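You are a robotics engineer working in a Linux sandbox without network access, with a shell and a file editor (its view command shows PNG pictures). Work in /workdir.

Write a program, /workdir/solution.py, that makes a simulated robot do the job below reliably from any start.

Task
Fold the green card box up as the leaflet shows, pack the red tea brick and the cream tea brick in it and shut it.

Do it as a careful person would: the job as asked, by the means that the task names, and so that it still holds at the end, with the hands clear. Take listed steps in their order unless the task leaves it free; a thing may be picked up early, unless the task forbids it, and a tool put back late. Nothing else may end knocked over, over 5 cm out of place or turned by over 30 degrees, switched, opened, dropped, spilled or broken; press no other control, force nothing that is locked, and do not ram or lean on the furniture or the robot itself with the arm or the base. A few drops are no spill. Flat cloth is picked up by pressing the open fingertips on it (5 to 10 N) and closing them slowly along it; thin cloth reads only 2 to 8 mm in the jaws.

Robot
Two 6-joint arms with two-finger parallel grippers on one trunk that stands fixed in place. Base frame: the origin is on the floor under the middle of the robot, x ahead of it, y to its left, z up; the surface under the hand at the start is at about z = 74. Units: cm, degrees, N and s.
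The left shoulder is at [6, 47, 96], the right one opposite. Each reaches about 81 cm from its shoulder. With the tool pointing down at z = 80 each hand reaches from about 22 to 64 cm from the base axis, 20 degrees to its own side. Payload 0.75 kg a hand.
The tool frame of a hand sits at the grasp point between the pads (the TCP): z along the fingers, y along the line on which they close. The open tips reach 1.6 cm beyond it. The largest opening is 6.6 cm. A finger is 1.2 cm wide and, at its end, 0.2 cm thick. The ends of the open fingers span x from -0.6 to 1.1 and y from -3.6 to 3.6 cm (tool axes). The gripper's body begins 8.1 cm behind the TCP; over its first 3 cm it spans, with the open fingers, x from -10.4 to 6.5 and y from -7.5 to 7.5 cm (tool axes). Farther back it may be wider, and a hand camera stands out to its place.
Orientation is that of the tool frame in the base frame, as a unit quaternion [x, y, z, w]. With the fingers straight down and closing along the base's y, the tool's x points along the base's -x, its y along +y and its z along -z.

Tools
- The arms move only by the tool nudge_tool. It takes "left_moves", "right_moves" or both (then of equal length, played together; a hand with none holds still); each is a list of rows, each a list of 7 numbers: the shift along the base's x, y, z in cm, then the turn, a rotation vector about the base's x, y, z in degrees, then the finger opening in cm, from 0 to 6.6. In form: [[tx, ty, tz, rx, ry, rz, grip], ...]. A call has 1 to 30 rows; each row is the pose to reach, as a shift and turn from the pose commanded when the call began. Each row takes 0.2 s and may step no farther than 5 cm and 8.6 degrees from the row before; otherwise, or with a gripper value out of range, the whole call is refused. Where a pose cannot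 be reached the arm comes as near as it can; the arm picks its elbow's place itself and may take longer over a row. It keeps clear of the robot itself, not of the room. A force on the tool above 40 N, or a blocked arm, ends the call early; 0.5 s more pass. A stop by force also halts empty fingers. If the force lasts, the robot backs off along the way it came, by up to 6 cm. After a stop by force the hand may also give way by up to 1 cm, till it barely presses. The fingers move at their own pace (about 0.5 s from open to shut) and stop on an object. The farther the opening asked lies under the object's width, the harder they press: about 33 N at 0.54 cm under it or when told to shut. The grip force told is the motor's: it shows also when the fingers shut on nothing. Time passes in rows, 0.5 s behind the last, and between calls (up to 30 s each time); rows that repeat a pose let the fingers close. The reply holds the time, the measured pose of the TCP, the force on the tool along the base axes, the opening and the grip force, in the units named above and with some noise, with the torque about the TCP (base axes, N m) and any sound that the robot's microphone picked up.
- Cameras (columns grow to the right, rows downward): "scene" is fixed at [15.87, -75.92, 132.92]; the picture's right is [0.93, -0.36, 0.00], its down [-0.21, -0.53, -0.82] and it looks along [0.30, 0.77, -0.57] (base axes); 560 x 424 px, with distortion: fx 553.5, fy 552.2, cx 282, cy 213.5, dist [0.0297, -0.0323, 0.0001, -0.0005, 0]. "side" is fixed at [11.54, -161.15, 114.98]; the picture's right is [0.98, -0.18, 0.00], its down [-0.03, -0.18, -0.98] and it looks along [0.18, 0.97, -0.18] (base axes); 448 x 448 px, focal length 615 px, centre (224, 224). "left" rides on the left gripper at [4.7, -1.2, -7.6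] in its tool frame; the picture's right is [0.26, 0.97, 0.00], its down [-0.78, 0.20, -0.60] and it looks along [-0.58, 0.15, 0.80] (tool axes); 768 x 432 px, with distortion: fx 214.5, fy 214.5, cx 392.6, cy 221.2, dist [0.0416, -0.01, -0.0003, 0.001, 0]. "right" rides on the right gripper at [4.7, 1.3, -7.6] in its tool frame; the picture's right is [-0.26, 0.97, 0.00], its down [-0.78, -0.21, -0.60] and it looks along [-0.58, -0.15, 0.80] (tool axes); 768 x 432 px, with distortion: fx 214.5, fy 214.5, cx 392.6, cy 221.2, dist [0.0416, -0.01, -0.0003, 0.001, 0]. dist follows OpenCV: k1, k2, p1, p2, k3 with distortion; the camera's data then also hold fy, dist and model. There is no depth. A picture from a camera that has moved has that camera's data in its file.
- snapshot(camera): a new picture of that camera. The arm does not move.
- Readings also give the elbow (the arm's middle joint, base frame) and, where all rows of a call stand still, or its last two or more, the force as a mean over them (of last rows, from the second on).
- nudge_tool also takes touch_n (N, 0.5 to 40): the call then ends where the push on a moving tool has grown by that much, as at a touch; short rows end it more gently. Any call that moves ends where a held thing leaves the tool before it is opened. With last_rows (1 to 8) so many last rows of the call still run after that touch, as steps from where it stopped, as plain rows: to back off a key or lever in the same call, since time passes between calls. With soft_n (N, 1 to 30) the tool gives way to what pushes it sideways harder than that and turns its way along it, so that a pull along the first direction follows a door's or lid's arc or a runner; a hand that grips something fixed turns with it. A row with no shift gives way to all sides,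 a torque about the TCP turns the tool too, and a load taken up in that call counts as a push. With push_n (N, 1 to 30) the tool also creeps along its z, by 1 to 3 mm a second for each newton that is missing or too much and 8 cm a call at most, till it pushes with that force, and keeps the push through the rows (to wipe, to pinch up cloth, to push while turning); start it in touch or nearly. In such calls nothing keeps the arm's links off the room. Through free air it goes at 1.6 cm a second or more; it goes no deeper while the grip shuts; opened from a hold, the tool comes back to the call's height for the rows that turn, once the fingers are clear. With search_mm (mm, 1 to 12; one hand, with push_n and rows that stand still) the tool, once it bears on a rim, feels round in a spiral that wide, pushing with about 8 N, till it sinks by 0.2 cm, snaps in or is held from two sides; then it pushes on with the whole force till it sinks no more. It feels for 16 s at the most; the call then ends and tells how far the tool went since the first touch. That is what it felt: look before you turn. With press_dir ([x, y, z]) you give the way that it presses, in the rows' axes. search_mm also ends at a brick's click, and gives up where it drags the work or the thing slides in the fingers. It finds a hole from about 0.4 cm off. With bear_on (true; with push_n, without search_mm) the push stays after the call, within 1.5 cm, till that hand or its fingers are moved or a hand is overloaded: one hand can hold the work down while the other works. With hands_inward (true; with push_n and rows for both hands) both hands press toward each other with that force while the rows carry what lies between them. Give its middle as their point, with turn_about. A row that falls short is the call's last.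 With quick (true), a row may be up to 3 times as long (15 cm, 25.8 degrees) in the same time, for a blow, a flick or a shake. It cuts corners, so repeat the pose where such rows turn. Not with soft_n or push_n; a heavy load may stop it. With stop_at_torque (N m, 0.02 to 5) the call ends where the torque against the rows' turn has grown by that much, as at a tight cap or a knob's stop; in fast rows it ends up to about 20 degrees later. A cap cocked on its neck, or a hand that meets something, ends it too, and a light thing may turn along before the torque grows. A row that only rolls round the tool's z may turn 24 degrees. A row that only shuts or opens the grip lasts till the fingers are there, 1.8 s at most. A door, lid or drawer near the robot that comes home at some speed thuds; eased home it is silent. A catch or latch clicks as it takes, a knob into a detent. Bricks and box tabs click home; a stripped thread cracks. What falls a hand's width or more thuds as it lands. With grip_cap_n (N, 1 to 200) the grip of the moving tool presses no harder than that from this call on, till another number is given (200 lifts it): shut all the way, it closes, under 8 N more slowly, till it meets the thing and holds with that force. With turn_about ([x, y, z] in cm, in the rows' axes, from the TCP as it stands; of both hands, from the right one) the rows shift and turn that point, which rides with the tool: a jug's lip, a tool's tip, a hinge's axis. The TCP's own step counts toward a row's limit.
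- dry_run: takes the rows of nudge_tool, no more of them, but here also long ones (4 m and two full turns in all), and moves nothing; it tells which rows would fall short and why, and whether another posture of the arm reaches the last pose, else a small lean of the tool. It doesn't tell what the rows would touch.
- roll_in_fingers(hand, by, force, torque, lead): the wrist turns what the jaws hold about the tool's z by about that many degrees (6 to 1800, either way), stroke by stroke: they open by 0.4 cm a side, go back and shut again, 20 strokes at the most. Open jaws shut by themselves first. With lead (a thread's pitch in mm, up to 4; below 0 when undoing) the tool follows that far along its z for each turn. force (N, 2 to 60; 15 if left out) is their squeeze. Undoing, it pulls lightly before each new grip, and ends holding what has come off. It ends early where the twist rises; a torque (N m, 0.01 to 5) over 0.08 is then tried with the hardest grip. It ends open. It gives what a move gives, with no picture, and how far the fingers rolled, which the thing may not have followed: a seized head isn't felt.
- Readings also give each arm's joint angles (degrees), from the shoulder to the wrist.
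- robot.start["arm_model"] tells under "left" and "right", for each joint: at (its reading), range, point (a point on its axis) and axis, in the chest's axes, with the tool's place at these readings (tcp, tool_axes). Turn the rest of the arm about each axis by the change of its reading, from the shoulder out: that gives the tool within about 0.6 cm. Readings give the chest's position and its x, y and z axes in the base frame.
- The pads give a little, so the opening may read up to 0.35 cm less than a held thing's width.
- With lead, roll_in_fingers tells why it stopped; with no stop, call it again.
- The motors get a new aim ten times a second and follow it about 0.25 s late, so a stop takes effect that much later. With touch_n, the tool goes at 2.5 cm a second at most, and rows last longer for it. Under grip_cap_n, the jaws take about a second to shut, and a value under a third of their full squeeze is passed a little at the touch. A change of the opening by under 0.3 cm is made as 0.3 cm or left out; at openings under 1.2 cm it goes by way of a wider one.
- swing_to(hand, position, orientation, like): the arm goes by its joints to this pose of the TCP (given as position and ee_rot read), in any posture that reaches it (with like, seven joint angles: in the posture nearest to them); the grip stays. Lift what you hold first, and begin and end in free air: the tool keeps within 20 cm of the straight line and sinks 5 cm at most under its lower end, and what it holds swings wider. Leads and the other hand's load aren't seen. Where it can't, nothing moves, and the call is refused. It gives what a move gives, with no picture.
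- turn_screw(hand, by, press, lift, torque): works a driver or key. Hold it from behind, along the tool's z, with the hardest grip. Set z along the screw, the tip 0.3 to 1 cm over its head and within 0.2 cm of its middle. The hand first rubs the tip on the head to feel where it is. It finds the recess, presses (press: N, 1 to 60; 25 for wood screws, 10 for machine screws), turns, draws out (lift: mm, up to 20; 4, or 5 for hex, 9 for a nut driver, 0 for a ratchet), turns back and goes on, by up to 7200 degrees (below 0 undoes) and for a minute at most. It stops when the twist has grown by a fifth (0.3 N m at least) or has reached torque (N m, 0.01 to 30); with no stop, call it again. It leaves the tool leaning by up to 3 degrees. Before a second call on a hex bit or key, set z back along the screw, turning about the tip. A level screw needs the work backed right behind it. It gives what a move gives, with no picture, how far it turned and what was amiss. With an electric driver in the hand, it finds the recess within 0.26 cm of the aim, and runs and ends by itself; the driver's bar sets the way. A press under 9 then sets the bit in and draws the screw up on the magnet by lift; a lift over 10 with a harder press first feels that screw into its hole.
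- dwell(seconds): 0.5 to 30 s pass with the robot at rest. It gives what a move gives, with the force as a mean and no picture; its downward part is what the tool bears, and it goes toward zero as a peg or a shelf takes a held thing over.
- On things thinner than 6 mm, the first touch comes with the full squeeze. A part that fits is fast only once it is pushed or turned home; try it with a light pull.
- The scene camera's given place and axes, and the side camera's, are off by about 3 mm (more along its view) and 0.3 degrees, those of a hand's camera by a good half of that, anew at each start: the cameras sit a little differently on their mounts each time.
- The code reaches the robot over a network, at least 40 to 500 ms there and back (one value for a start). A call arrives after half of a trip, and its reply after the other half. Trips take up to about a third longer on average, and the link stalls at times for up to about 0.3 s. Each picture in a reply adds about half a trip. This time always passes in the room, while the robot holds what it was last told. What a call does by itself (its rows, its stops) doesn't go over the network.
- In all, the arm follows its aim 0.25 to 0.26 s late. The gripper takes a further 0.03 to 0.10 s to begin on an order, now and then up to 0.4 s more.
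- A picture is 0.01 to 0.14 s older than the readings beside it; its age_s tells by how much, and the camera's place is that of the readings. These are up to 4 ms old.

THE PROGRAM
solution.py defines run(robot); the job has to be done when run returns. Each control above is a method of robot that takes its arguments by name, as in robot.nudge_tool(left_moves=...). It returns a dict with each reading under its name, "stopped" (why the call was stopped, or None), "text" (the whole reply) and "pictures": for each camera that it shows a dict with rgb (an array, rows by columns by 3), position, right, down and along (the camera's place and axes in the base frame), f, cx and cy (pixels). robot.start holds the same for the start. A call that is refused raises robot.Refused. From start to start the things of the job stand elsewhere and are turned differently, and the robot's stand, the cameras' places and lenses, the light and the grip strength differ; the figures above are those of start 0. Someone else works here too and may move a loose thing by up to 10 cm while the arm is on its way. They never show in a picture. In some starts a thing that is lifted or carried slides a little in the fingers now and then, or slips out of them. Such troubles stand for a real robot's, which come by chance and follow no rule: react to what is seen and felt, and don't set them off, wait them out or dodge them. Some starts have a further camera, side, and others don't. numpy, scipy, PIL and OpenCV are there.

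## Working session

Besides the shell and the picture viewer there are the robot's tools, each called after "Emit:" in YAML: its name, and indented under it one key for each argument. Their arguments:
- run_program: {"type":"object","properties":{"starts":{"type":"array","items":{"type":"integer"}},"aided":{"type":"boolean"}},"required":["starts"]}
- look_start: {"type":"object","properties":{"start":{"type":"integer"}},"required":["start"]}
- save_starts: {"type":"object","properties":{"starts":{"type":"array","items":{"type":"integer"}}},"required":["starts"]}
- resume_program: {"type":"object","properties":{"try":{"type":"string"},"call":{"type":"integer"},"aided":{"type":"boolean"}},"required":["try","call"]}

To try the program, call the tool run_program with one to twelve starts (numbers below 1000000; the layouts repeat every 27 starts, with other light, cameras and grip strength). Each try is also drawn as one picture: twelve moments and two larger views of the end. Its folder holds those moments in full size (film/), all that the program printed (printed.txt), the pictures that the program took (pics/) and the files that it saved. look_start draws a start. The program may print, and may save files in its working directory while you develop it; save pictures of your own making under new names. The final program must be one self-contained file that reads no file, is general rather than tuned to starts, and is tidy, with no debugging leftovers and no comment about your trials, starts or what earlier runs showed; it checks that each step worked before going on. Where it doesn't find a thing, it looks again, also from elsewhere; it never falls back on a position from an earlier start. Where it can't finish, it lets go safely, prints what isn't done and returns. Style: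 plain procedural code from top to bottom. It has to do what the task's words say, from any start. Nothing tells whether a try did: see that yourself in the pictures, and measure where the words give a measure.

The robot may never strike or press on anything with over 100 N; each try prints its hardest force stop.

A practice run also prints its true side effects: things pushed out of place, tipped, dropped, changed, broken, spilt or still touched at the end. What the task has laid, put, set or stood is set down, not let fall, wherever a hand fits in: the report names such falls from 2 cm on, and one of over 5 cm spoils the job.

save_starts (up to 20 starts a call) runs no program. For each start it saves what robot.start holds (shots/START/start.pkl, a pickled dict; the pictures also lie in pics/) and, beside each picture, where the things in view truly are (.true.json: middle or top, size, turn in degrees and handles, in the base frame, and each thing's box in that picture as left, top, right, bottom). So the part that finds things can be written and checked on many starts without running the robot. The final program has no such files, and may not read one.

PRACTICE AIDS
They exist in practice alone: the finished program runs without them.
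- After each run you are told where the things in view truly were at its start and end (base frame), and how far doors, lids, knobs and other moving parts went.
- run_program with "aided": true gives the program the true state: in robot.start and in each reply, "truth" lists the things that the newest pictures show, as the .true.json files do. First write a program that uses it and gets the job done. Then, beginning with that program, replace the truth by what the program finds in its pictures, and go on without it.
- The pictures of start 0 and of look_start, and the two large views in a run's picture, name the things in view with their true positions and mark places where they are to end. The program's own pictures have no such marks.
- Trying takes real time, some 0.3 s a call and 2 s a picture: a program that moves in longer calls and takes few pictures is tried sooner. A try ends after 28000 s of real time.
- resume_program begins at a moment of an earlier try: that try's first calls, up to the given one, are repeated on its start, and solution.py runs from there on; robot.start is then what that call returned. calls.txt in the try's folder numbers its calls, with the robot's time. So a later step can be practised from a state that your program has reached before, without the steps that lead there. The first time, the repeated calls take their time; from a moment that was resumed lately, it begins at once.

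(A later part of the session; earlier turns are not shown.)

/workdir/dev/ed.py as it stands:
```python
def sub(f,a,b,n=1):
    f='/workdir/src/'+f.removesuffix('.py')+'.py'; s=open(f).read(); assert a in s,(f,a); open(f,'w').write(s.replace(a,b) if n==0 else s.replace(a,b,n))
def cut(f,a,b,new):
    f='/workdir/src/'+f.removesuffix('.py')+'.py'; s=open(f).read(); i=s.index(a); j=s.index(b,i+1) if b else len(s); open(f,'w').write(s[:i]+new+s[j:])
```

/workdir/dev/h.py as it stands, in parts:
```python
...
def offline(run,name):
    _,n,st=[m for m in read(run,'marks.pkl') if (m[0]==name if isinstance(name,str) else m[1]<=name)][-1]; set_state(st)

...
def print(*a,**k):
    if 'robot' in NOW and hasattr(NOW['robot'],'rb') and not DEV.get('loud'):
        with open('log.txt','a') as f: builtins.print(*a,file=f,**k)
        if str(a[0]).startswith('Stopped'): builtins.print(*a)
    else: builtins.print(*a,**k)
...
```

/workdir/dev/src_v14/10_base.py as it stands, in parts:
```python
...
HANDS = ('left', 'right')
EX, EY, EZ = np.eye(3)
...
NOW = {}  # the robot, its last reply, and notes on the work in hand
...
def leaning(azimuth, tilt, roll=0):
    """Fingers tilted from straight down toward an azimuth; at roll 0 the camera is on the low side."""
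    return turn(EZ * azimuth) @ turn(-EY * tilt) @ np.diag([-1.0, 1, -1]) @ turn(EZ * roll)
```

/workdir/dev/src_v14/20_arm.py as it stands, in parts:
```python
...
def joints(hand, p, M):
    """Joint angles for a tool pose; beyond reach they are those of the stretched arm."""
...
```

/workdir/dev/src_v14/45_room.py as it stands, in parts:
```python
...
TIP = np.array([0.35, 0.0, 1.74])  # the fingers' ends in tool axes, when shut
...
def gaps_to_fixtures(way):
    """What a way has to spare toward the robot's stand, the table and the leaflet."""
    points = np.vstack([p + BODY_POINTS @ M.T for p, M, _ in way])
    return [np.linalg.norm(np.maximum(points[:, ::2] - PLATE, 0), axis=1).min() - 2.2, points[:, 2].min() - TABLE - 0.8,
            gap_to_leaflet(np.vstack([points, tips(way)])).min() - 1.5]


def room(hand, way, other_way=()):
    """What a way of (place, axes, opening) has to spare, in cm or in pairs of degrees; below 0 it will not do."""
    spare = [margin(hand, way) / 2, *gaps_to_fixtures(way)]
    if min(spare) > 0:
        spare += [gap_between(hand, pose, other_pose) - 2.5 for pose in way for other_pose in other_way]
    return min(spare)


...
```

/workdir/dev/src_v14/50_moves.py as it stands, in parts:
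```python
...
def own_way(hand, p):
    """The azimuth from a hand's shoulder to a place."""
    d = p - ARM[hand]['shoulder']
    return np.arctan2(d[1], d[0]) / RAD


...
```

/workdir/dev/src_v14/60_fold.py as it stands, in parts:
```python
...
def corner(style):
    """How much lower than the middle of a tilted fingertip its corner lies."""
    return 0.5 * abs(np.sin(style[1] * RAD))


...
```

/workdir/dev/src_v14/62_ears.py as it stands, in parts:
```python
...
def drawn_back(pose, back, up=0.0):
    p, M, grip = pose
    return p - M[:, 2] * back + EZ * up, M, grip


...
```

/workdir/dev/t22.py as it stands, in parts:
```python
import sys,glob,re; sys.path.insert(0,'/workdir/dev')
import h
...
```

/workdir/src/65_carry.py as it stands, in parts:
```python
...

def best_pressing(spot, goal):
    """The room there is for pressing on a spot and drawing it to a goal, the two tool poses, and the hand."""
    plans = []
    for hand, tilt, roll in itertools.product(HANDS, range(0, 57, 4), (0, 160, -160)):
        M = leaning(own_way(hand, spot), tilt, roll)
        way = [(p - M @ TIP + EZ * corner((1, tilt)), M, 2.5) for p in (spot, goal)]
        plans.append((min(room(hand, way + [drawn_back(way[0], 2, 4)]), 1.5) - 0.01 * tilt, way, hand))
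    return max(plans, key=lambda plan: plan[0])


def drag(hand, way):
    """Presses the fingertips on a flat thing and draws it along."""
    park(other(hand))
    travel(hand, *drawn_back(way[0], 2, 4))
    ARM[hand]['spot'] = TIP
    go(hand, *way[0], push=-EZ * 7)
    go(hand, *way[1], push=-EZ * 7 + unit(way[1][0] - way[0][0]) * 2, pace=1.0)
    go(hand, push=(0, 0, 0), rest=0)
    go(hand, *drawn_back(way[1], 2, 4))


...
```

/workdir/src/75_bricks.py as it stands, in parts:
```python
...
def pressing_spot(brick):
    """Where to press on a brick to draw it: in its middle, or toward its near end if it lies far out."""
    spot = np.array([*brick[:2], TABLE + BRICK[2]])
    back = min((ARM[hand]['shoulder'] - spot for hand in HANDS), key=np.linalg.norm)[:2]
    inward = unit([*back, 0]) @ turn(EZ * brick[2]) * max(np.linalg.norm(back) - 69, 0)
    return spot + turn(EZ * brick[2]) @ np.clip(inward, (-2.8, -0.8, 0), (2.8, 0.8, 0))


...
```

```bash
cd /workdir && cat > /tmp/e.py <<'EOF'
import sys; sys.path.insert(0,'/workdir/dev')
from ed import *
cut('65_carry','def best_pressing(','def drag(','''def best_pressing(spot, goal):
    """The room there is for pressing on a spot and drawing it to a goal, the two tool poses, and the hand."""
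    plans = []
    for hand, tilt, roll in itertools.product(HANDS, range(0, 57, 4), (0, 160, -160)):
        Ms = [leaning(own_way(hand, spot), angle, roll) for angle in (tilt, min(tilt, 36))]
        way = [(p - M @ TIP + EZ * corner((1, tilt)), M, 2.5) for p, M in zip((spot, goal), Ms)]
        plans.append((min(room(hand, way + [drawn_back(way[0], 2, 4)]), 1.5) - 0.01 * tilt, way, hand))
    return max(plans, key=lambda plan: plan[0])


''')
EOF
python3 /tmp/e.py; OMP_NUM_THREADS=1 OPENBLAS_NUM_THREADS=1 timeout 560 python3 dev/t22.py "[(73,-22.5,-9)]+[(x,-21,a) for x in (72,75,77) for a in (-10,20,60,110)]+[(70,y,a) for y in (-5,10,22) for a in (0,90)]"; cat > /tmp/q.py <<'EOF'
import sys; sys.path.insert(0,'/workdir/dev')
from h import *
offline('101_219','pack the cream brick'); print(NOW['leaflet'])
for b in ((77,-21,20),(70,-5,0)):
  spot=pressing_spot(np.array(b,float)); print(spot)
  for tilt in range(36,57,4):
    M=leaning(own_way('right',spot),tilt,0); pose=(spot-M@TIP+EZ*corner((1,tilt)),M,2.5)
    print(tilt,joints('right',*pose[:2]),joints('right',*drawn_back(pose,2,4)[:2]),np.round(gaps_to_fixtures([pose]),1))
EOF
python3 /tmp/q.py
```

```text
(73, -22.5, -9) -6.3 ok drag7@36 carry 1.1 (1, 25, 0) 5s
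(72, -21, -10) -6.1 ok drag7@36 carry 1.1 (1, 25, 0) 5s
(72, -21, 20) -1.9 ok drag6@36 carry 1.1 (-1, 25, 0) 4s
(72, -21, 60) -7.1 ok drag8@36 carry 1.0 (-1, 18, 8) 5s
(72, -21, 110) -7.1 ok drag22@40 carry 1.1 (-1, 18, 0) 21s
(75, -21, -10) -7.1 ok drag10@44 carry 1.1 (1, 25, 0) 7s
(75, -21, 20) -7.1 ok drag9@44 carry 1.1 (-1, 25, 0) 5s
(75, -21, 60) -7.1 ok drag11@44 carry 0.9 (-1, 18, 14) 7s
(75, -21, 110) -7.1 FAIL  7s
(77, -21, -10) -7.1 FAIL  7s
(77, -21, 20) -7.1 FAIL  7s
(77, -21, 60) -7.1 FAIL  7s
(77, -21, 110) -7.1 FAIL  7s
(70, -5, 0) -7.1 FAIL  4s
(70, -5, 90) -7.1 FAIL  4s
(70, 10, 0) -7.1 FAIL  2s
(70, 10, 90) -7.1 FAIL  3s
(70, 22, 0) -6.8 FAIL  3s
(70, 22, 90) -8.1 FAIL  5s
(array([68. ,  8.5, 74. ]), np.int64(14))
[ 74.37 -21.97  75.7 ]
36 [20.11 75.81 21.32 -0.   46.86  0.  ] [20.11 63.39 35.52 -0.   45.09 -0.  ] [39.7  4.7  5.6]
40 [20.11 69.45 36.01 -0.   34.55 -0.  ] [20.11 59.22 45.75  0.   35.04 -0.  ] [38.3  4.3  6. ]
44 [20.11 66.39 44.24 -0.   25.37  0.  ] [20.11 56.57 53.17 -0.   26.26  0.  ] [36.9  3.5  6.2]
48 [20.11 64.53 50.28 -0.   17.2   0.  ] [20.11 54.82 59.06 -0.   18.12  0.  ] [35.7  2.8  6.5]
52 [20.11 63.43 54.98 -0.    9.59  0.  ] [20.11 53.74 63.86 -0.   10.4   0.  ] [34.5  2.1  6.7]
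56 [20.11 62.93 58.69 -0.    2.38 -0.  ] [20.11 53.22 67.79 -0.    2.99  0.  ] [33.5  1.3  6.9]
[67.2 -5.8 75.7]
36 [33.95 80.41 11.96  0.   51.63 -0.  ] [33.95 69.05 24.18  0.   50.76 -0.  ] [33.8  4.7  2.8]
40 [33.95 74.82 25.06  0.   40.12  0.  ] [33.95 62.64 38.91  0.   38.45 -0.  ] [32.4  4.3  2.8]
44 [33.95 69.89 37.03 -0.   29.08  0.  ] [33.95 59.29 47.71 -0.   29.    0.  ] [31.2  3.5  2.8]
48 [33.95 67.36 44.38 -0.   20.26  0.  ] [33.95 57.17 54.31 -0.   20.52 -0.  ] [30.   2.8  2.8]
52 [33.95 65.89 49.79 -0.   12.32  0.  ] [33.95 55.85 59.56 -0.   12.6  -0.  ] [28.9  2.1  2.8]
56 [33.95 65.14 53.95  0.    4.91  0.  ] [33.95 55.15 63.8   0.    5.05 -0.  ] [27.9  1.3  2.9]
```

```bash
cd /workdir && sed -i 's/itertools.product(HANDS, range(0, 57, 4), (0, 160, -160))/itertools.product(HANDS, range(0, 49, 4), (0, 160, -160))/' src/65_carry.py && cp dev/wrap.py solution.py && python3 dev/build.py /tmp/built.py && python3 dev/lint.py /tmp/built.py 125; for s in 264 269 266 248 252; do echo $s; cat runs/102_start$s/printed.txt; done
```

```text
unused top []
2371 lines; long: []
no doc []
264
Looking again: the brick is not in the jaws.
269
Looking again: the brick is not in the jaws.
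266
Looking again: the brick is not in the jaws.
248
Looking again: the brick is not in the jaws.
Stopped: there is no place for the box where the hands have room. Not done: pack the cream brick, shut the lid.
252
Looking again: stopped in row 7 (right hand): the force on the tool passed its limit at 40 N (the readings are from after the stop); the commanded pose is now the measured one.
```

Emit:
run_program:
  starts: [248,252]
  aided: true

```text
start 248: the program ran to its end; ended at 1474 s after 663 calls; force stops 1, the hardest at 40 N; side effects: none; picture: runs/103_start248/film.png
truly, at the start (base frame, cm): green card box middle [46.3, 6.6, 74.1], turned 148.0 degrees; tea brick middle [40.4, -23.4, 74.8], turned -140.0 degrees; green card box inside top [46.2, 6.4, 74.3], turned 148.0 degrees; tea brick middle [64.1, -20.6, 74.8], turned -9.0 degrees; green card box right side middle [38.1, 11.7, 74.1], turned to 0.0 degrees (shut 90.0, open 0.0); green card box right back ear middle [33.4, 4.2, 74.1], turned to 0.0 degrees (shut 90.0, open 0.0); green card box back wall middle [41.6, -1.0, 74.1], turned to -0.0 degrees (shut 90.0, open 0.0); green card box right front ear middle [43.0, 19.5, 74.1], turned to -0.0 degrees (shut 90.0, open 0.0); green card box right lid wing middle [29.6, -3.8, 74.1], turned to 0.0 degrees (shut 90.0, open 0.0); green card box front wall middle [51.1, 14.2, 74.1], turned to -0.0 degrees (shut 90.0, open 0.0); green card box lid middle [37.1, -8.2, 74.1], turned to 0.0 degrees (shut 90.0, open 0.0); green card box wall top middle [52.4, 16.2, 74.1], turned to -0.0 degrees (shut 90.0, open 0.0); green card box lid flap middle [32.8, -15.0, 74.1], turned to 0.0 degrees (shut 90.0, open 0.0); green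 card box inner wall middle [53.6, 18.2, 74.1], turned to 0.0 degrees (shut 90.0, open 0.0); green card box left side middle [54.6, 1.4, 74.1], turned to 0.0 degrees (shut 90.0, open 0.0); green card box left back ear middle [49.8, -6.1, 74.1], turned to 0.0 degrees (shut 90.0, open 0.0)
truly, at the end (base frame, cm): green card box middle [43.8, 4.9, 74.1], turned 17.0 degrees; tea brick middle [42.6, 8.5, 75.1], turned 17.0 degrees; green card box inside top [43.8, 5.0, 74.3], turned 17.0 degrees; tea brick middle [44.2, 3.2, 75.1], turned 17.0 degrees; green card box left back ear middle [36.8, 9.6, 76.2], turned to 89.3 degrees (shut 90.0, open 0.0); green card box back wall middle [41.8, 11.6, 76.2], turned to 86.8 degrees (shut 90.0, open 0.0); green card box right back ear middle [47.0, 12.7, 76.2], turned to 89.3 degrees (shut 90.0, open 0.0); green card box lid middle [43.6, 5.5, 78.4], turned to 91.8 degrees (shut 90.0, open 0.0); green card box left lid wing middle [36.9, 3.2, 76.9], turned to 91.9 degrees (shut 90.0, open 0.0); green card box left side middle [36.5, 2.6, 76.2], turned to 89.6 degrees (shut 90.0, open 0.0); green card box right lid wing middle [50.6, 7.3, 76.9], turned to 91.2 degrees (shut 90.0, open 0.0); green card box left front ear middle [40.9, -2.9, 76.2], turned to 89.5 degrees (shut 90.0, open 0.0); green card box right side middle [51.2, 7.1, 76.2], turned to 89.6 degrees (shut 90.0, open 0.0); green card box wall top middle [45.8, -1.5, 78.3], turned to 86.9 degrees (shut 90.0, open 0.0); green card box front wall middle [45.9, -1.8, 76.2], turned to 89.3 degrees (shut 90.0, open 0.0); green card box lid flap middle [45.5, -0.7, 76.9], turned to 87.3 degrees (shut 90.0, open 0.0)
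truly, parts that move: green card box right side turns from 90 (shut) to 0 (open) degrees: 0 at the start, 0 to 142.2 on the way, 89.6 at the end; green card box right back ear turns from 90 (shut) to 0 (open) degrees: 0 at the start, -17.9 to 146.4 on the way, 89.3 at the end; green card box back wall turns from 90 (shut) to 0 (open) degrees: -0 at the start, -0.8 to 90.8 on the way, 86.8 at the end; green card box right front ear turns from 90 (shut) to 0 (open) degrees: -0 at the start, -17.9 to 143.4 on the way, 89.5 at the end; green card box right lid wing turns from 90 (shut) to 0 (open) degrees: 0 at the start, 0 to 153.5 on the way, 91.2 at the end; green card box front wall turns from 90 (shut) to 0 (open) degrees: -0 at the start, -2.2 to 91.4 on the way, 89.3 at the end; green card box lid turns from 90 (shut) to 0 (open) degrees: 0 at the start, -24.3 to 92.4 on the way, 91.8 at the end; green card box wall top turns from 90 (shut) to 0 (open) degrees: -0 at the start, -0.1 to 105.1 on the way, 86.9 at the end

start 252: the program ran to its end; ended at 1440 s after 706 calls; force stops 0; side effects: none; picture: runs/103_start252/film.png
truly, at the start (base frame, cm): green card box middle [48.8, -1.7, 74.1], turned 16.0 degrees; tea brick middle [33.7, -26.9, 74.8], turned -141.0 degrees; green card box inside top [48.7, -1.6, 74.3], turned 16.0 degrees; tea brick middle [56.2, -23.4, 74.8], turned -65.0 degrees; green card box left back ear middle [37.1, 4.2, 74.1], turned to 0.0 degrees (shut 90.0, open 0.0); green card box left lid wing middle [35.6, 12.9, 74.1], turned to 0.0 degrees (shut 90.0, open 0.0); green card box left side middle [39.4, -4.4, 74.1], turned to 0.0 degrees (shut 90.0, open 0.0); green card box back wall middle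 [46.4, 6.9, 74.1], turned to -0.0 degrees (shut 90.0, open 0.0); green card box lid middle [44.1, 15.0, 74.1], turned to 0.0 degrees (shut 90.0, open 0.0); green card box left front ear middle [41.9, -13.2, 74.1], turned to -0.0 degrees (shut 90.0, open 0.0); green card box lid flap middle [41.9, 22.7, 74.1], turned to 0.0 degrees (shut 90.0, open 0.0); green card box right back ear middle [55.7, 9.5, 74.1], turned to 0.0 degrees (shut 90.0, open 0.0); green card box front wall middle [51.2, -10.4, 74.1], turned to -0.0 degrees (shut 90.0, open 0.0); green card box right lid wing middle [52.4, 17.6, 74.1], turned to 0.0 degrees (shut 90.0, open 0.0); green card box right side middle [58.1, 0.9, 74.1], turned to 0.0 degrees (shut 90.0, open 0.0); green card box wall top middle [51.9, -12.7, 74.1], turned to -0.0 degrees (shut 90.0, open 0.0)
truly, at the end (base frame, cm): green card box middle [43.7, 4.8, 74.1], turned 17.0 degrees; tea brick middle [42.4, 8.3, 75.1], turned 15.0 degrees; green card box inside top [43.7, 5.0, 74.3], turned 17.0 degrees; tea brick middle [43.8, 3.0, 75.1], turned 17.0 degrees; green card box left back ear middle [36.7, 9.5, 76.2], turned to 89.3 degrees (shut 90.0, open 0.0); green card box back wall middle [41.6, 11.5, 76.2], turned to 86.7 degrees (shut 90.0, open 0.0); green card box right back ear middle [46.8, 12.7, 76.2], turned to 89.3 degrees (shut 90.0, open 0.0); green card box lid middle [43.5, 5.5, 78.4], turned to 91.5 degrees (shut 90.0, open 0.0); green card box left lid wing middle [36.7, 3.1, 76.9], turned to 90.9 degrees (shut 90.0, open 0.0); green card box left side middle [36.4, 2.5, 76.2], turned to 89.6 degrees (shut 90.0, open 0.0); green card box left front ear middle [40.8, -3.0, 76.2], turned to 89.5 degrees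 (shut 90.0, open 0.0); green card box right lid wing middle [50.4, 7.3, 76.9], turned to 92.8 degrees (shut 90.0, open 0.0); green card box right side middle [51.0, 7.1, 76.2], turned to 89.6 degrees (shut 90.0, open 0.0); green card box wall top middle [45.7, -1.5, 78.3], turned to 83.1 degrees (shut 90.0, open 0.0); green card box front wall middle [45.8, -1.8, 76.2], turned to 89.3 degrees (shut 90.0, open 0.0); green card box lid flap middle [45.4, -0.7, 77.0], turned to 87.5 degrees (shut 90.0, open 0.0)
truly, parts that move: green card box left back ear turns from 90 (shut) to 0 (open) degrees: 0 at the start, -7.4 to 146.8 on the way, 89.3 at the end; green card box left lid wing turns from 90 (shut) to 0 (open) degrees: 0 at the start, 0 to 152.7 on the way, 90.9 at the end; green card box left side turns from 90 (shut) to 0 (open) degrees: 0 at the start, 0 to 137.8 on the way, 89.6 at the end; green card box back wall turns from 90 (shut) to 0 (open) degrees: -0 at the start, -0.6 to 90.9 on the way, 86.7 at the end; green card box lid turns from 90 (shut) to 0 (open) degrees: 0 at the start, -8.7 to 92.1 on the way, 91.5 at the end; green card box left front ear turns from 90 (shut) to 0 (open) degrees: -0 at the start, -7.4 to 142.1 on the way, 89.5 at the end; green card box lid flap turns from 90 (shut) to 0 (open) degrees: 0 at the start, -55.3 to 128.2 on the way, 87.5 at the end; green card box right back ear turns from 90 (shut) to 0 (open) degrees: 0 at the start, -0.3 to 145.9 on the way, 89.3 at the end
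```

```bash
cd /workdir && grep -n "JAM\|drag\|Looking\|force" runs/103_start248/log.txt | head -40; ls runs | tail -5; cat dev/build.py
```

```text
12:drag card [-4  8  0] left
17:drag card [0 2 0] left
22:drag card [-2  0  0] left
38:JAM 148 the side- is not up
39:Looking again: stopped in row 3 (left hand): the force on the tool passed its limit at 40 N (the readings are from after the stop); the commanded pose is now the measured one.
102_start265
102_start266
102_start269
103_start248
103_start252
"""builds the single file from src/"""
import glob,re,sys
parts=[]
for f in sorted(glob.glob('/workdir/src/*.py')):
    parts.append(''.join(l for l in open(f) if not l.rstrip().endswith('# dev')).strip('\n'))
out=sys.argv[1] if sys.argv[1:] else '/workdir/solution.py'
open(out,'w').write('\n\n\n'.join(parts)+'\n')
```

```bash
cd /workdir && sed -n 1,70p runs/103_start248/log.txt | cut -c1-220
```

```text
== mark find the things call 0
#14 r 215/274 d(0.6,0.2,0.4) at(46.9,6.7,58)
#16 r 184/240 d(0.9,-0.0,0.4)
#19 r 210/248
#22 l 211/248 d(0.4,0.3,0.5)
#24 l 156/176
#27 l 216/318
#30 brick red 0.86 [ 41.3 -22.9 220. ] d(0.9,0.5,0)
#32 brick cream 0.83 [ 64.9 -19.9 352. ] d(0.8,0.7,1)
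== mark make room call 32
== mark fold the sides up call 32
drag card [-4  8  0] left
#40 l 203/227 d(0.1,0.3,0.3) at(42.4,15.0,59)
#42 l 133/143
#57 prise side+ rest 0 a 1.2 lean -3.6 span 5.35 got (4.68, -0.27)->2.59 f 0.1 is 12
#62 l 148/165 at(43.4,14.3,59) s+=12
drag card [0 2 0] left
#69 l 187/222 at(43.5,15.7,59)
#71 l 122/143
#78 prise side+ rest 12 a 1.7 lean -1.4 span 5.80 got (5.47, -0.12)->4.46 f 9.3 is 74
#83 l 115/146 unmet front at(44.0,15.2,59) s+=36
drag card [-2  0  0] left
#90 l 161/223 unmet front at(42.6,15.2,60)
#92 l 97/129 unmet front
#99 prise side+ rest 35 a 2.4 lean -1.4 span 5.79 got (4.92, -0.16)->2.69 f 0.1 is 114
#104 l 105/109 s+=60
#106 l 164/170
#108 l 102/103
#113 bend side+ rest 59 g 2.16 f 4.8 tips [0.1  4.41 0.37] [0.1  6.2  1.56] want 150 is 141
#118 l 82/101 unmet fe+ at(43.1,14.7,59) s+=85 fe+=-5[-0] be+=-5[-0]
#120 l 190/245
#122 l 195/253
slide [43.3  14.59 59.42] -> [ 40.  13. -45.] left side+ (1, 0)
#124 l 75/103 d(0.3,0.2,1.0)
#131 l 74/96 unmet fe+ d(0.2,0.7,0.2) at(40.3,13.0,-45)
#133 l 119/152
#135 l 117/154
JAM 148 the side- is not up
Looking again: stopped in row 3 (left hand): the force on the tool passed its limit at 40 N (the readings are from after the stop); the commanded pose is now the measured one.
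#153 l 149/194 unmet front d(0.1,0.7,0.8) s-=8
#156 brick red 0.85 [ 41.2 -22.9 220. ] d(0.8,0.5,0)
#158 brick cream 0.87 [ 64.9 -19.9 352. ] d(0.8,0.7,1)
#161 l 141/166
#169 prise side- rest 9 a 1.7 lean -1.4 span 5.80 got (5.78, -0.17)->4.56 f 8.2 is 67
#174 l 119/141 d(-0.2,0.9,0.4) s-=33
#182 prise side- rest 33 a 2.3 lean -1.4 span 5.80 got (5.21, -0.17)->2.76 f 0.1 is 112
#187 l 114/125 d(-0.2,0.9,1.1) at(40.7,13.8,-44) s-=60
#189 l 128/151
#191 l 116/125
#196 bend side- rest 58 g 2.23 f 3.4 tips [-0.38 -4.64  0.29] [-0.38 -6.51  1.51] want 150 is 138
#201 l 155/184 s-=82
#203 l 124/154
== mark fold the ears in call 203
#206 r 70/73 d(0.4,0.6,0.5) at(41.6,13.7,-44)
#210 l 71/89 unmet fe+ d(0.1,0.8,1.0)
#212 l 115/145
#218 roll front ear+ got 0.19->0.19 want 147 miss [0.3  0.09 0.2 ] is 143
#225 l 139/175 s+=82 fe+=85[83]
#230 l 55/70 d(-0.0,0.6,0.5)
#235 roll back ear+ got 0.19->0.19 want 147 miss [ 0.19 -0.28  0.01] is 146
#242 l 85/108 be+=87[90]
#247 l 155/214
#252 roll back ear- got 0.19->0.19 want 147 miss [0.31 0.13 0.16] is 146
#259 l 137/169 be-=87[90]
#262 l 67/82 d(0.1,0.7,1.4)
#266 r 107/116 d(0.1,0.6,0.5)
#271 roll front ear- got 0.19->0.19 want 147 miss [0.47 0.15 0.06] is 145
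#278 r 170/220 fe-=86
== mark make the front wall call 278
slide [ 41.46  14.02 -42.92] -> [ 40.   5. -55.] left side- (-1, 0)
```

```bash
cd /workdir && python3 dev/build.py && python3 dev/lint.py solution.py 125; cp solution.py dev/built_v15.py; wc -l solution.py; diff dev/built_v14.py dev/built_v15.py
```

```text
unused top []
2371 lines; long: []
no doc []
2370 solution.py
1506,1508c1506,1508
<     for hand, tilt, roll in itertools.product(HANDS, range(0, 41, 4), (0, 160, -160)):
<         M = leaning(own_way(hand, spot), tilt, roll)
<         way = [(p - M @ TIP + EZ * corner((1, tilt)), M, 2.5) for p in (spot, goal)]
---
>     for hand, tilt, roll in itertools.product(HANDS, range(0, 49, 4), (0, 160, -160)):
>         Ms = [leaning(own_way(hand, spot), angle, roll) for angle in (tilt, min(tilt, 36))]
>         way = [(p - M @ TIP + EZ * corner((1, tilt)), M, 2.5) for p, M in zip((spot, goal), Ms)]
1960a1961,1968
> def pressing_spot(brick):
>     """Where to press on a brick to draw it: in its middle, or toward its near end if it lies far out."""
>     spot = np.array([*brick[:2], TABLE + BRICK[2]])
>     back = min((ARM[hand]['shoulder'] - spot for hand in HANDS), key=np.linalg.norm)[:2]
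>     inward = unit([*back, 0]) @ turn(EZ * brick[2]) * max(np.linalg.norm(back) - 69, 0)
>     return spot + turn(EZ * brick[2]) @ np.clip(inward, (-2.8, -0.8, 0), (2.8, 0.8, 0))
> 
> 
1963,1964c1971
<     brick, card = BRICKS[colour], outline_points(X)[::4]
<     spot = np.array([*brick[:2], TABLE + BRICK[2]])
---
>     brick, card, spot = BRICKS[colour], outline_points(X)[::4], pressing_spot(BRICKS[colour])
1969,1971c1976,1977
<     for step in sorted(np.array(block(range(-12, 13, 2), range(-20, 21, 2), [0])), key=np.linalg.norm)[2:]:
<         if (can_lie(brick + step, colour, card) and min(gap(step * f) for f in (0.25, 0.5, 0.75)) > min(gap(0) - 0.1, 1)
<                 and any(plan_carry(hand, brick + step, brick + step, 1.5)[0] > 0.8 for hand in takers)):
---
>     for step in sorted(np.array(block(range(-16, 13, 2), range(-20, 21, 2), [0])), key=np.linalg.norm)[2:]:
>         if can_lie(brick + step, colour, card) and min(gap(step * f) for f in (0.25, 0.5, 0.75)) > min(gap(0) - 0.1, 1):
1973c1979
<             if spare > 0:
---
>             if spare > 0 and any(plan_carry(taker, brick + step, brick + step, 1.5)[0] > 0.8 for taker in takers):
```

```bash
cd /workdir && for r in 101 102 103; do echo -n "$r: "; ls runs | grep "^${r}_start" | sed 's/.*start//' | while read s; do echo -n "$s($((s%27))) "; done; echo; done; ls runs | sed 's/.*start//' | grep -E '^[0-9]+$' | sort -n | tail -3
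```

```text
101: 216(0) 219(3) 222(6) 223(7) 224(8) 228(12) 233(17) 235(19) 237(21) 242(26) 
102: 245(2) 248(5) 249(6) 251(8) 252(9) 255(12) 256(13) 259(16) 264(21) 265(22) 266(23) 269(26) 
103: 248(5) 252(9) 
265
266
269
```

Emit:
run_program:
  starts: [271,274,275,280,281,284,285,288,289,290,294,295]
  aided: false

```text
start 271: the program ran to its end; ended at 1704 s after 725 calls; force stops 0; side effects: none; picture: runs/104_start271/film.png
truly, at the start (base frame, cm): green card box middle [44.8, 6.4, 74.1], turned 171.0 degrees; tea brick middle [36.7, -29.1, 74.8], turned 79.0 degrees; green card box inside top [44.8, 6.2, 74.3], turned 171.0 degrees; tea brick middle [58.9, -32.6, 74.8], turned 60.0 degrees; green card box lid flap middle [40.8, -18.7, 74.1], turned to 0.0 degrees (shut 90.0, open 0.0); green card box lid middle [42.1, -10.8, 74.1], turned to 0.0 degrees (shut 90.0, open 0.0); green card box left lid wing middle [50.6, -12.4, 74.1], turned to 0.0 degrees (shut 90.0, open 0.0); green card box right lid wing middle [33.4, -9.7, 74.1], turned to 0.0 degrees (shut 90.0, open 0.0); green card box right side middle [35.2, 8.0, 74.1], turned to 0.0 degrees (shut 90.0, open 0.0); green card box right back ear middle [33.9, -0.8, 74.1], turned to 0.0 degrees (shut 90.0, open 0.0); green card box back wall middle [43.4, -2.5, 74.1], turned to -0.0 degrees (shut 90.0, open 0.0); green card box right front ear middle [36.7, 17.0, 74.1], turned to -0.0 degrees (shut 90.0, open 0.0); green card box front wall middle [46.3, 15.3, 74.1], turned to -0.0 degrees (shut 90.0, open 0.0); green card box left back ear middle [53.0, -3.9, 74.1], turned to 0.0 degrees (shut 90.0, open 0.0); green card box wall top middle [46.7, 17.6, 74.1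], turned to -0.0 degrees (shut 90.0, open 0.0); green card box left side middle [54.4, 4.9, 74.1], turned to 0.0 degrees (shut 90.0, open 0.0)
truly, at the end (base frame, cm): green card box middle [43.6, 9.2, 74.1], turned 20.0 degrees; tea brick middle [42.6, 12.9, 75.1], turned -161.0 degrees; green card box inside top [43.5, 9.4, 74.3], turned 20.0 degrees; tea brick middle [44.0, 7.4, 75.1], turned 19.0 degrees; green card box left back ear middle [36.4, 13.6, 76.2], turned to 89.3 degrees (shut 90.0, open 0.0); green card box back wall middle [41.3, 15.8, 76.2], turned to 86.9 degrees (shut 90.0, open 0.0); green card box right back ear middle [46.4, 17.2, 76.2], turned to 89.3 degrees (shut 90.0, open 0.0); green card box lid middle [43.4, 9.9, 78.3], turned to 92.5 degrees (shut 90.0, open 0.0); green card box left lid wing middle [36.8, 7.2, 76.8], turned to 93.4 degrees (shut 90.0, open 0.0); green card box left side middle [36.4, 6.6, 76.2], turned to 89.6 degrees (shut 90.0, open 0.0); green card box right lid wing middle [50.2, 12.0, 76.8], turned to 91.8 degrees (shut 90.0, open 0.0); green card box right side middle [50.8, 11.8, 76.2], turned to 89.6 degrees (shut 90.0, open 0.0); green card box wall top middle [45.8, 3.0, 78.3], turned to 87.4 degrees (shut 90.0, open 0.0); green card box lid flap middle [45.5, 3.8, 76.8], turned to 86.7 degrees (shut 90.0, open 0.0); green card box left front ear middle [41.0, 1.3, 76.2], turned to 89.5 degrees (shut 90.0, open 0.0); green card box inner wall middle [45.7, 3.3, 76.3], turned to 91.6 degrees (shut 90.0, open 0.0)
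truly, parts that move: green card box lid flap turns from 90 (shut) to 0 (open) degrees: 0 at the start, -67.8 to 126.3 on the way, 86.7 at the end; green card box lid turns from 90 (shut) to 0 (open) degrees: 0 at the start, -34.5 to 93.4 on the way, 92.5 at the end; green card box left lid wing turns from 90 (shut) to 0 (open) degrees: 0 at the start, 0 to 158.2 on the way, 93.4 at the end; green card box right lid wing turns from 90 (shut) to 0 (open) degrees: 0 at the start, 0 to 154.6 on the way, 91.8 at the end; green card box right side turns from 90 (shut) to 0 (open) degrees: 0 at the start, 0 to 135.7 on the way, 89.6 at the end; green card box right back ear turns from 90 (shut) to 0 (open) degrees: 0 at the start, -2.8 to 147.4 on the way, 89.3 at the end; green card box back wall turns from 90 (shut) to 0 (open) degrees: -0 at the start, -0.5 to 90.6 on the way, 86.9 at the end; green card box right front ear turns from 90 (shut) to 0 (open) degrees: -0 at the start, -2.8 to 143.4 on the way, 89.5 at the end
Looking again: the brick has been moved.

start 274: the program ran to its end; ended at 1394 s after 609 calls; force stops 0; side effects: none; picture: runs/104_start274/film.png
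truly, at the start (base frame, cm): green card box middle [49.0, 1.4, 74.1], turned -12.0 degrees; tea brick middle [44.4, -22.7, 74.8], turned 104.0 degrees; green card box inside top [49.0, 1.6, 74.3], turned -12.0 degrees; tea brick middle [56.5, -30.9, 74.8], turned -5.0 degrees; green card box left side middle [39.5, 3.5, 74.1], turned to 0.0 degrees (shut 90.0, open 0.0); green card box left back ear middle [41.5, 12.2, 74.1], turned to 0.0 degrees (shut 90.0, open 0.0); green card box left front ear middle [37.6, -5.4, 74.1], turned to -0.0 degrees (shut 90.0, open 0.0); green card box left lid wing middle [44.3, 20.6, 74.1], turned to 0.0 degrees (shut 90.0, open 0.0); green card box back wall middle [50.9, 10.2, 74.1], turned to -0.0 degrees (shut 90.0, open 0.0); green card box front wall middle [47.1, -7.3, 74.1], turned to -0.0 degrees (shut 90.0, open 0.0); green card box wall top middle [46.6, -9.7, 74.1], turned to -0.0 degrees (shut 90.0, open 0.0); green card box lid middle [52.7, 18.5, 74.1], turned to 0.0 degrees (shut 90.0, open 0.0); green card box inner wall middle [46.1, -12.0, 74.1], turned to 0.0 degrees (shut 90.0, open 0.0); green card box right side middle [58.5, -0.6, 74.1], turned to 0.0 degrees (shut 90.0, open 0.0); green card box right back ear middle [60.4, 8.1, 74.1], turned to 0.0 degrees (shut 90.0, open 0.0); green card box lid flap middle [54.4, 26.3, 74.1], turned to 0.0 degrees (shut 90.0, open 0.0)
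truly, at the end (base frame, cm): green card box middle [44.1, 9.0, 74.1], turned 18.0 degrees; tea brick middle [42.7, 12.4, 75.1], turned 17.0 degrees; green card box inside top [44.1, 9.2, 74.3], turned 18.0 degrees; tea brick middle [44.7, 7.2, 75.1], turned 18.0 degrees; green card box left back ear middle [37.0, 13.7, 76.2], turned to 89.3 degrees (shut 90.0, open 0.0); green card box back wall middle [41.9, 15.7, 76.2], turned to 86.8 degrees (shut 90.0, open 0.0); green card box right back ear middle [47.1, 17.0, 76.2], turned to 89.3 degrees (shut 90.0, open 0.0); green card box lid middle [43.9, 9.7, 78.4], turned to 91.5 degrees (shut 90.0, open 0.0); green card box left lid wing middle [37.2, 7.2, 76.9], turned to 92.4 degrees (shut 90.0, open 0.0); green card box left side middle [36.8, 6.7, 76.2], turned to 89.6 degrees (shut 90.0, open 0.0); green card box right lid wing middle [50.8, 11.7, 76.9], turned to 92.0 degrees (shut 90.0, open 0.0); green card box right side middle [51.4, 11.4, 76.2], turned to 89.6 degrees (shut 90.0, open 0.0); green card box wall top middle [46.2, 2.8, 78.3], turned to 90.5 degrees (shut 90.0, open 0.0); green card box lid flap middle [45.9, 3.6, 77.0], turned to 87.4 degrees (shut 90.0, open 0.0); green card box left front ear middle [41.3, 1.2, 76.2], turned to 89.5 degrees (shut 90.0, open 0.0); green card box inner wall middle [46.0, 3.1, 76.2], turned to 88.5 degrees (shut 90.0, open 0.0)
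truly, parts that move: green card box left side turns from 90 (shut) to 0 (open) degrees: 0 at the start, 0 to 138.5 on the way, 89.6 at the end; green card box left back ear turns from 90 (shut) to 0 (open) degrees: 0 at the start, -8.8 to 146.6 on the way, 89.3 at the end; green card box left front ear turns from 90 (shut) to 0 (open) degrees: -0 at the start, -8.9 to 144.5 on the way, 89.5 at the end; green card box left lid wing turns from 90 (shut) to 0 (open) degrees: 0 at the start, 0 to 155.8 on the way, 92.4 at the end; green card box back wall turns from 90 (shut) to 0 (open) degrees: -0 at the start, -0.9 to 90.8 on the way, 86.8 at the end; green card box front wall turns from 90 (shut) to 0 (open) degrees: -0 at the start, -3.4 to 91 on the way, 89.3 at the end; green card box wall top turns from 90 (shut) to 0 (open) degrees: -0 at the start, -0.2 to 103.6 on the way, 90.5 at the end; green card box lid turns from 90 (shut) to 0 (open) degrees: 0 at the start, -3.8 to 92.8 on the way, 91.5 at the end

start 275: the program ran to its end; ended at 1476 s after 639 calls; force stops 0; side effects: none; picture: runs/104_start275/film.png
truly, at the start (base frame, cm): green card box middle [46.3, 6.6, 74.1], turned 148.0 degrees; tea brick middle [40.4, -23.4, 74.8], turned -140.0 degrees; green card box inside top [46.2, 6.4, 74.3], turned 148.0 degrees; tea brick middle [64.1, -20.6, 74.8], turned -9.0 degrees; green card box right side middle [38.1, 11.7, 74.1], turned to 0.0 degrees (shut 90.0, open 0.0); green card box right back ear middle [33.4, 4.2, 74.1], turned to 0.0 degrees (shut 90.0, open 0.0); green card box right front ear middle [43.0, 19.5, 74.1], turned to -0.0 degrees (shut 90.0, open 0.0); green card box back wall middle [41.6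, -1.0, 74.1], turned to -0.0 degrees (shut 90.0, open 0.0); green card box right lid wing middle [29.6, -3.8, 74.1], turned to 0.0 degrees (shut 90.0, open 0.0); green card box front wall middle [51.1, 14.2, 74.1], turned to -0.0 degrees (shut 90.0, open 0.0); green card box wall top middle [52.4, 16.2, 74.1], turned to -0.0 degrees (shut 90.0, open 0.0); green card box inner wall middle [53.6, 18.2, 74.1], turned to 0.0 degrees (shut 90.0, open 0.0); green card box lid middle [37.1, -8.2, 74.1], turned to 0.0 degrees (shut 90.0, open 0.0); green card box left side middle [54.6, 1.4, 74.1], turned to 0.0 degrees (shut 90.0, open 0.0); green card box left back ear middle [49.8, -6.1, 74.1], turned to 0.0 degrees (shut 90.0, open 0.0); green card box left front ear middle [59.4, 9.2, 74.1], turned to -0.0 degrees (shut 90.0, open 0.0)
truly, at the end (base frame, cm): green card box middle [43.5, 7.9, 74.1], turned 18.0 degrees; tea brick middle [42.2, 11.7, 75.1], turned 16.0 degrees; green card box inside top [43.4, 8.0, 74.3], turned 18.0 degrees; tea brick middle [44.1, 6.1, 75.1], turned 18.0 degrees; green card box left back ear middle [36.4, 12.5, 76.2], turned to 89.3 degrees (shut 90.0, open 0.0); green card box back wall middle [41.3, 14.5, 76.2], turned to 87.1 degrees (shut 90.0, open 0.0); green card box right back ear middle [46.5, 15.8, 76.2], turned to 89.3 degrees (shut 90.0, open 0.0); green card box lid middle [43.3, 8.6, 78.0], turned to 95.2 degrees (shut 90.0, open 0.0); green card box left lid wing middle [36.5, 6.1, 76.5], turned to 91.1 degrees (shut 90.0, open 0.0); green card box left side middle [36.2, 5.5, 76.2], turned to 89.7 degrees (shut 90.0, open 0.0); green card box right lid wing middle [50.1, 10.6, 76.5], turned to 91.3 degrees (shut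 90.0, open 0.0); green card box right side middle [50.8, 10.3, 76.2], turned to 89.7 degrees (shut 90.0, open 0.0); green card box wall top middle [45.6, 1.6, 78.3], turned to 86.9 degrees (shut 90.0, open 0.0); green card box lid flap middle [45.3, 2.4, 76.1], turned to 84.3 degrees (shut 90.0, open 0.0); green card box left front ear middle [40.7, 0.0, 76.2], turned to 89.5 degrees (shut 90.0, open 0.0); green card box inner wall middle [45.4, 2.0, 76.3], turned to 92.1 degrees (shut 90.0, open 0.0)
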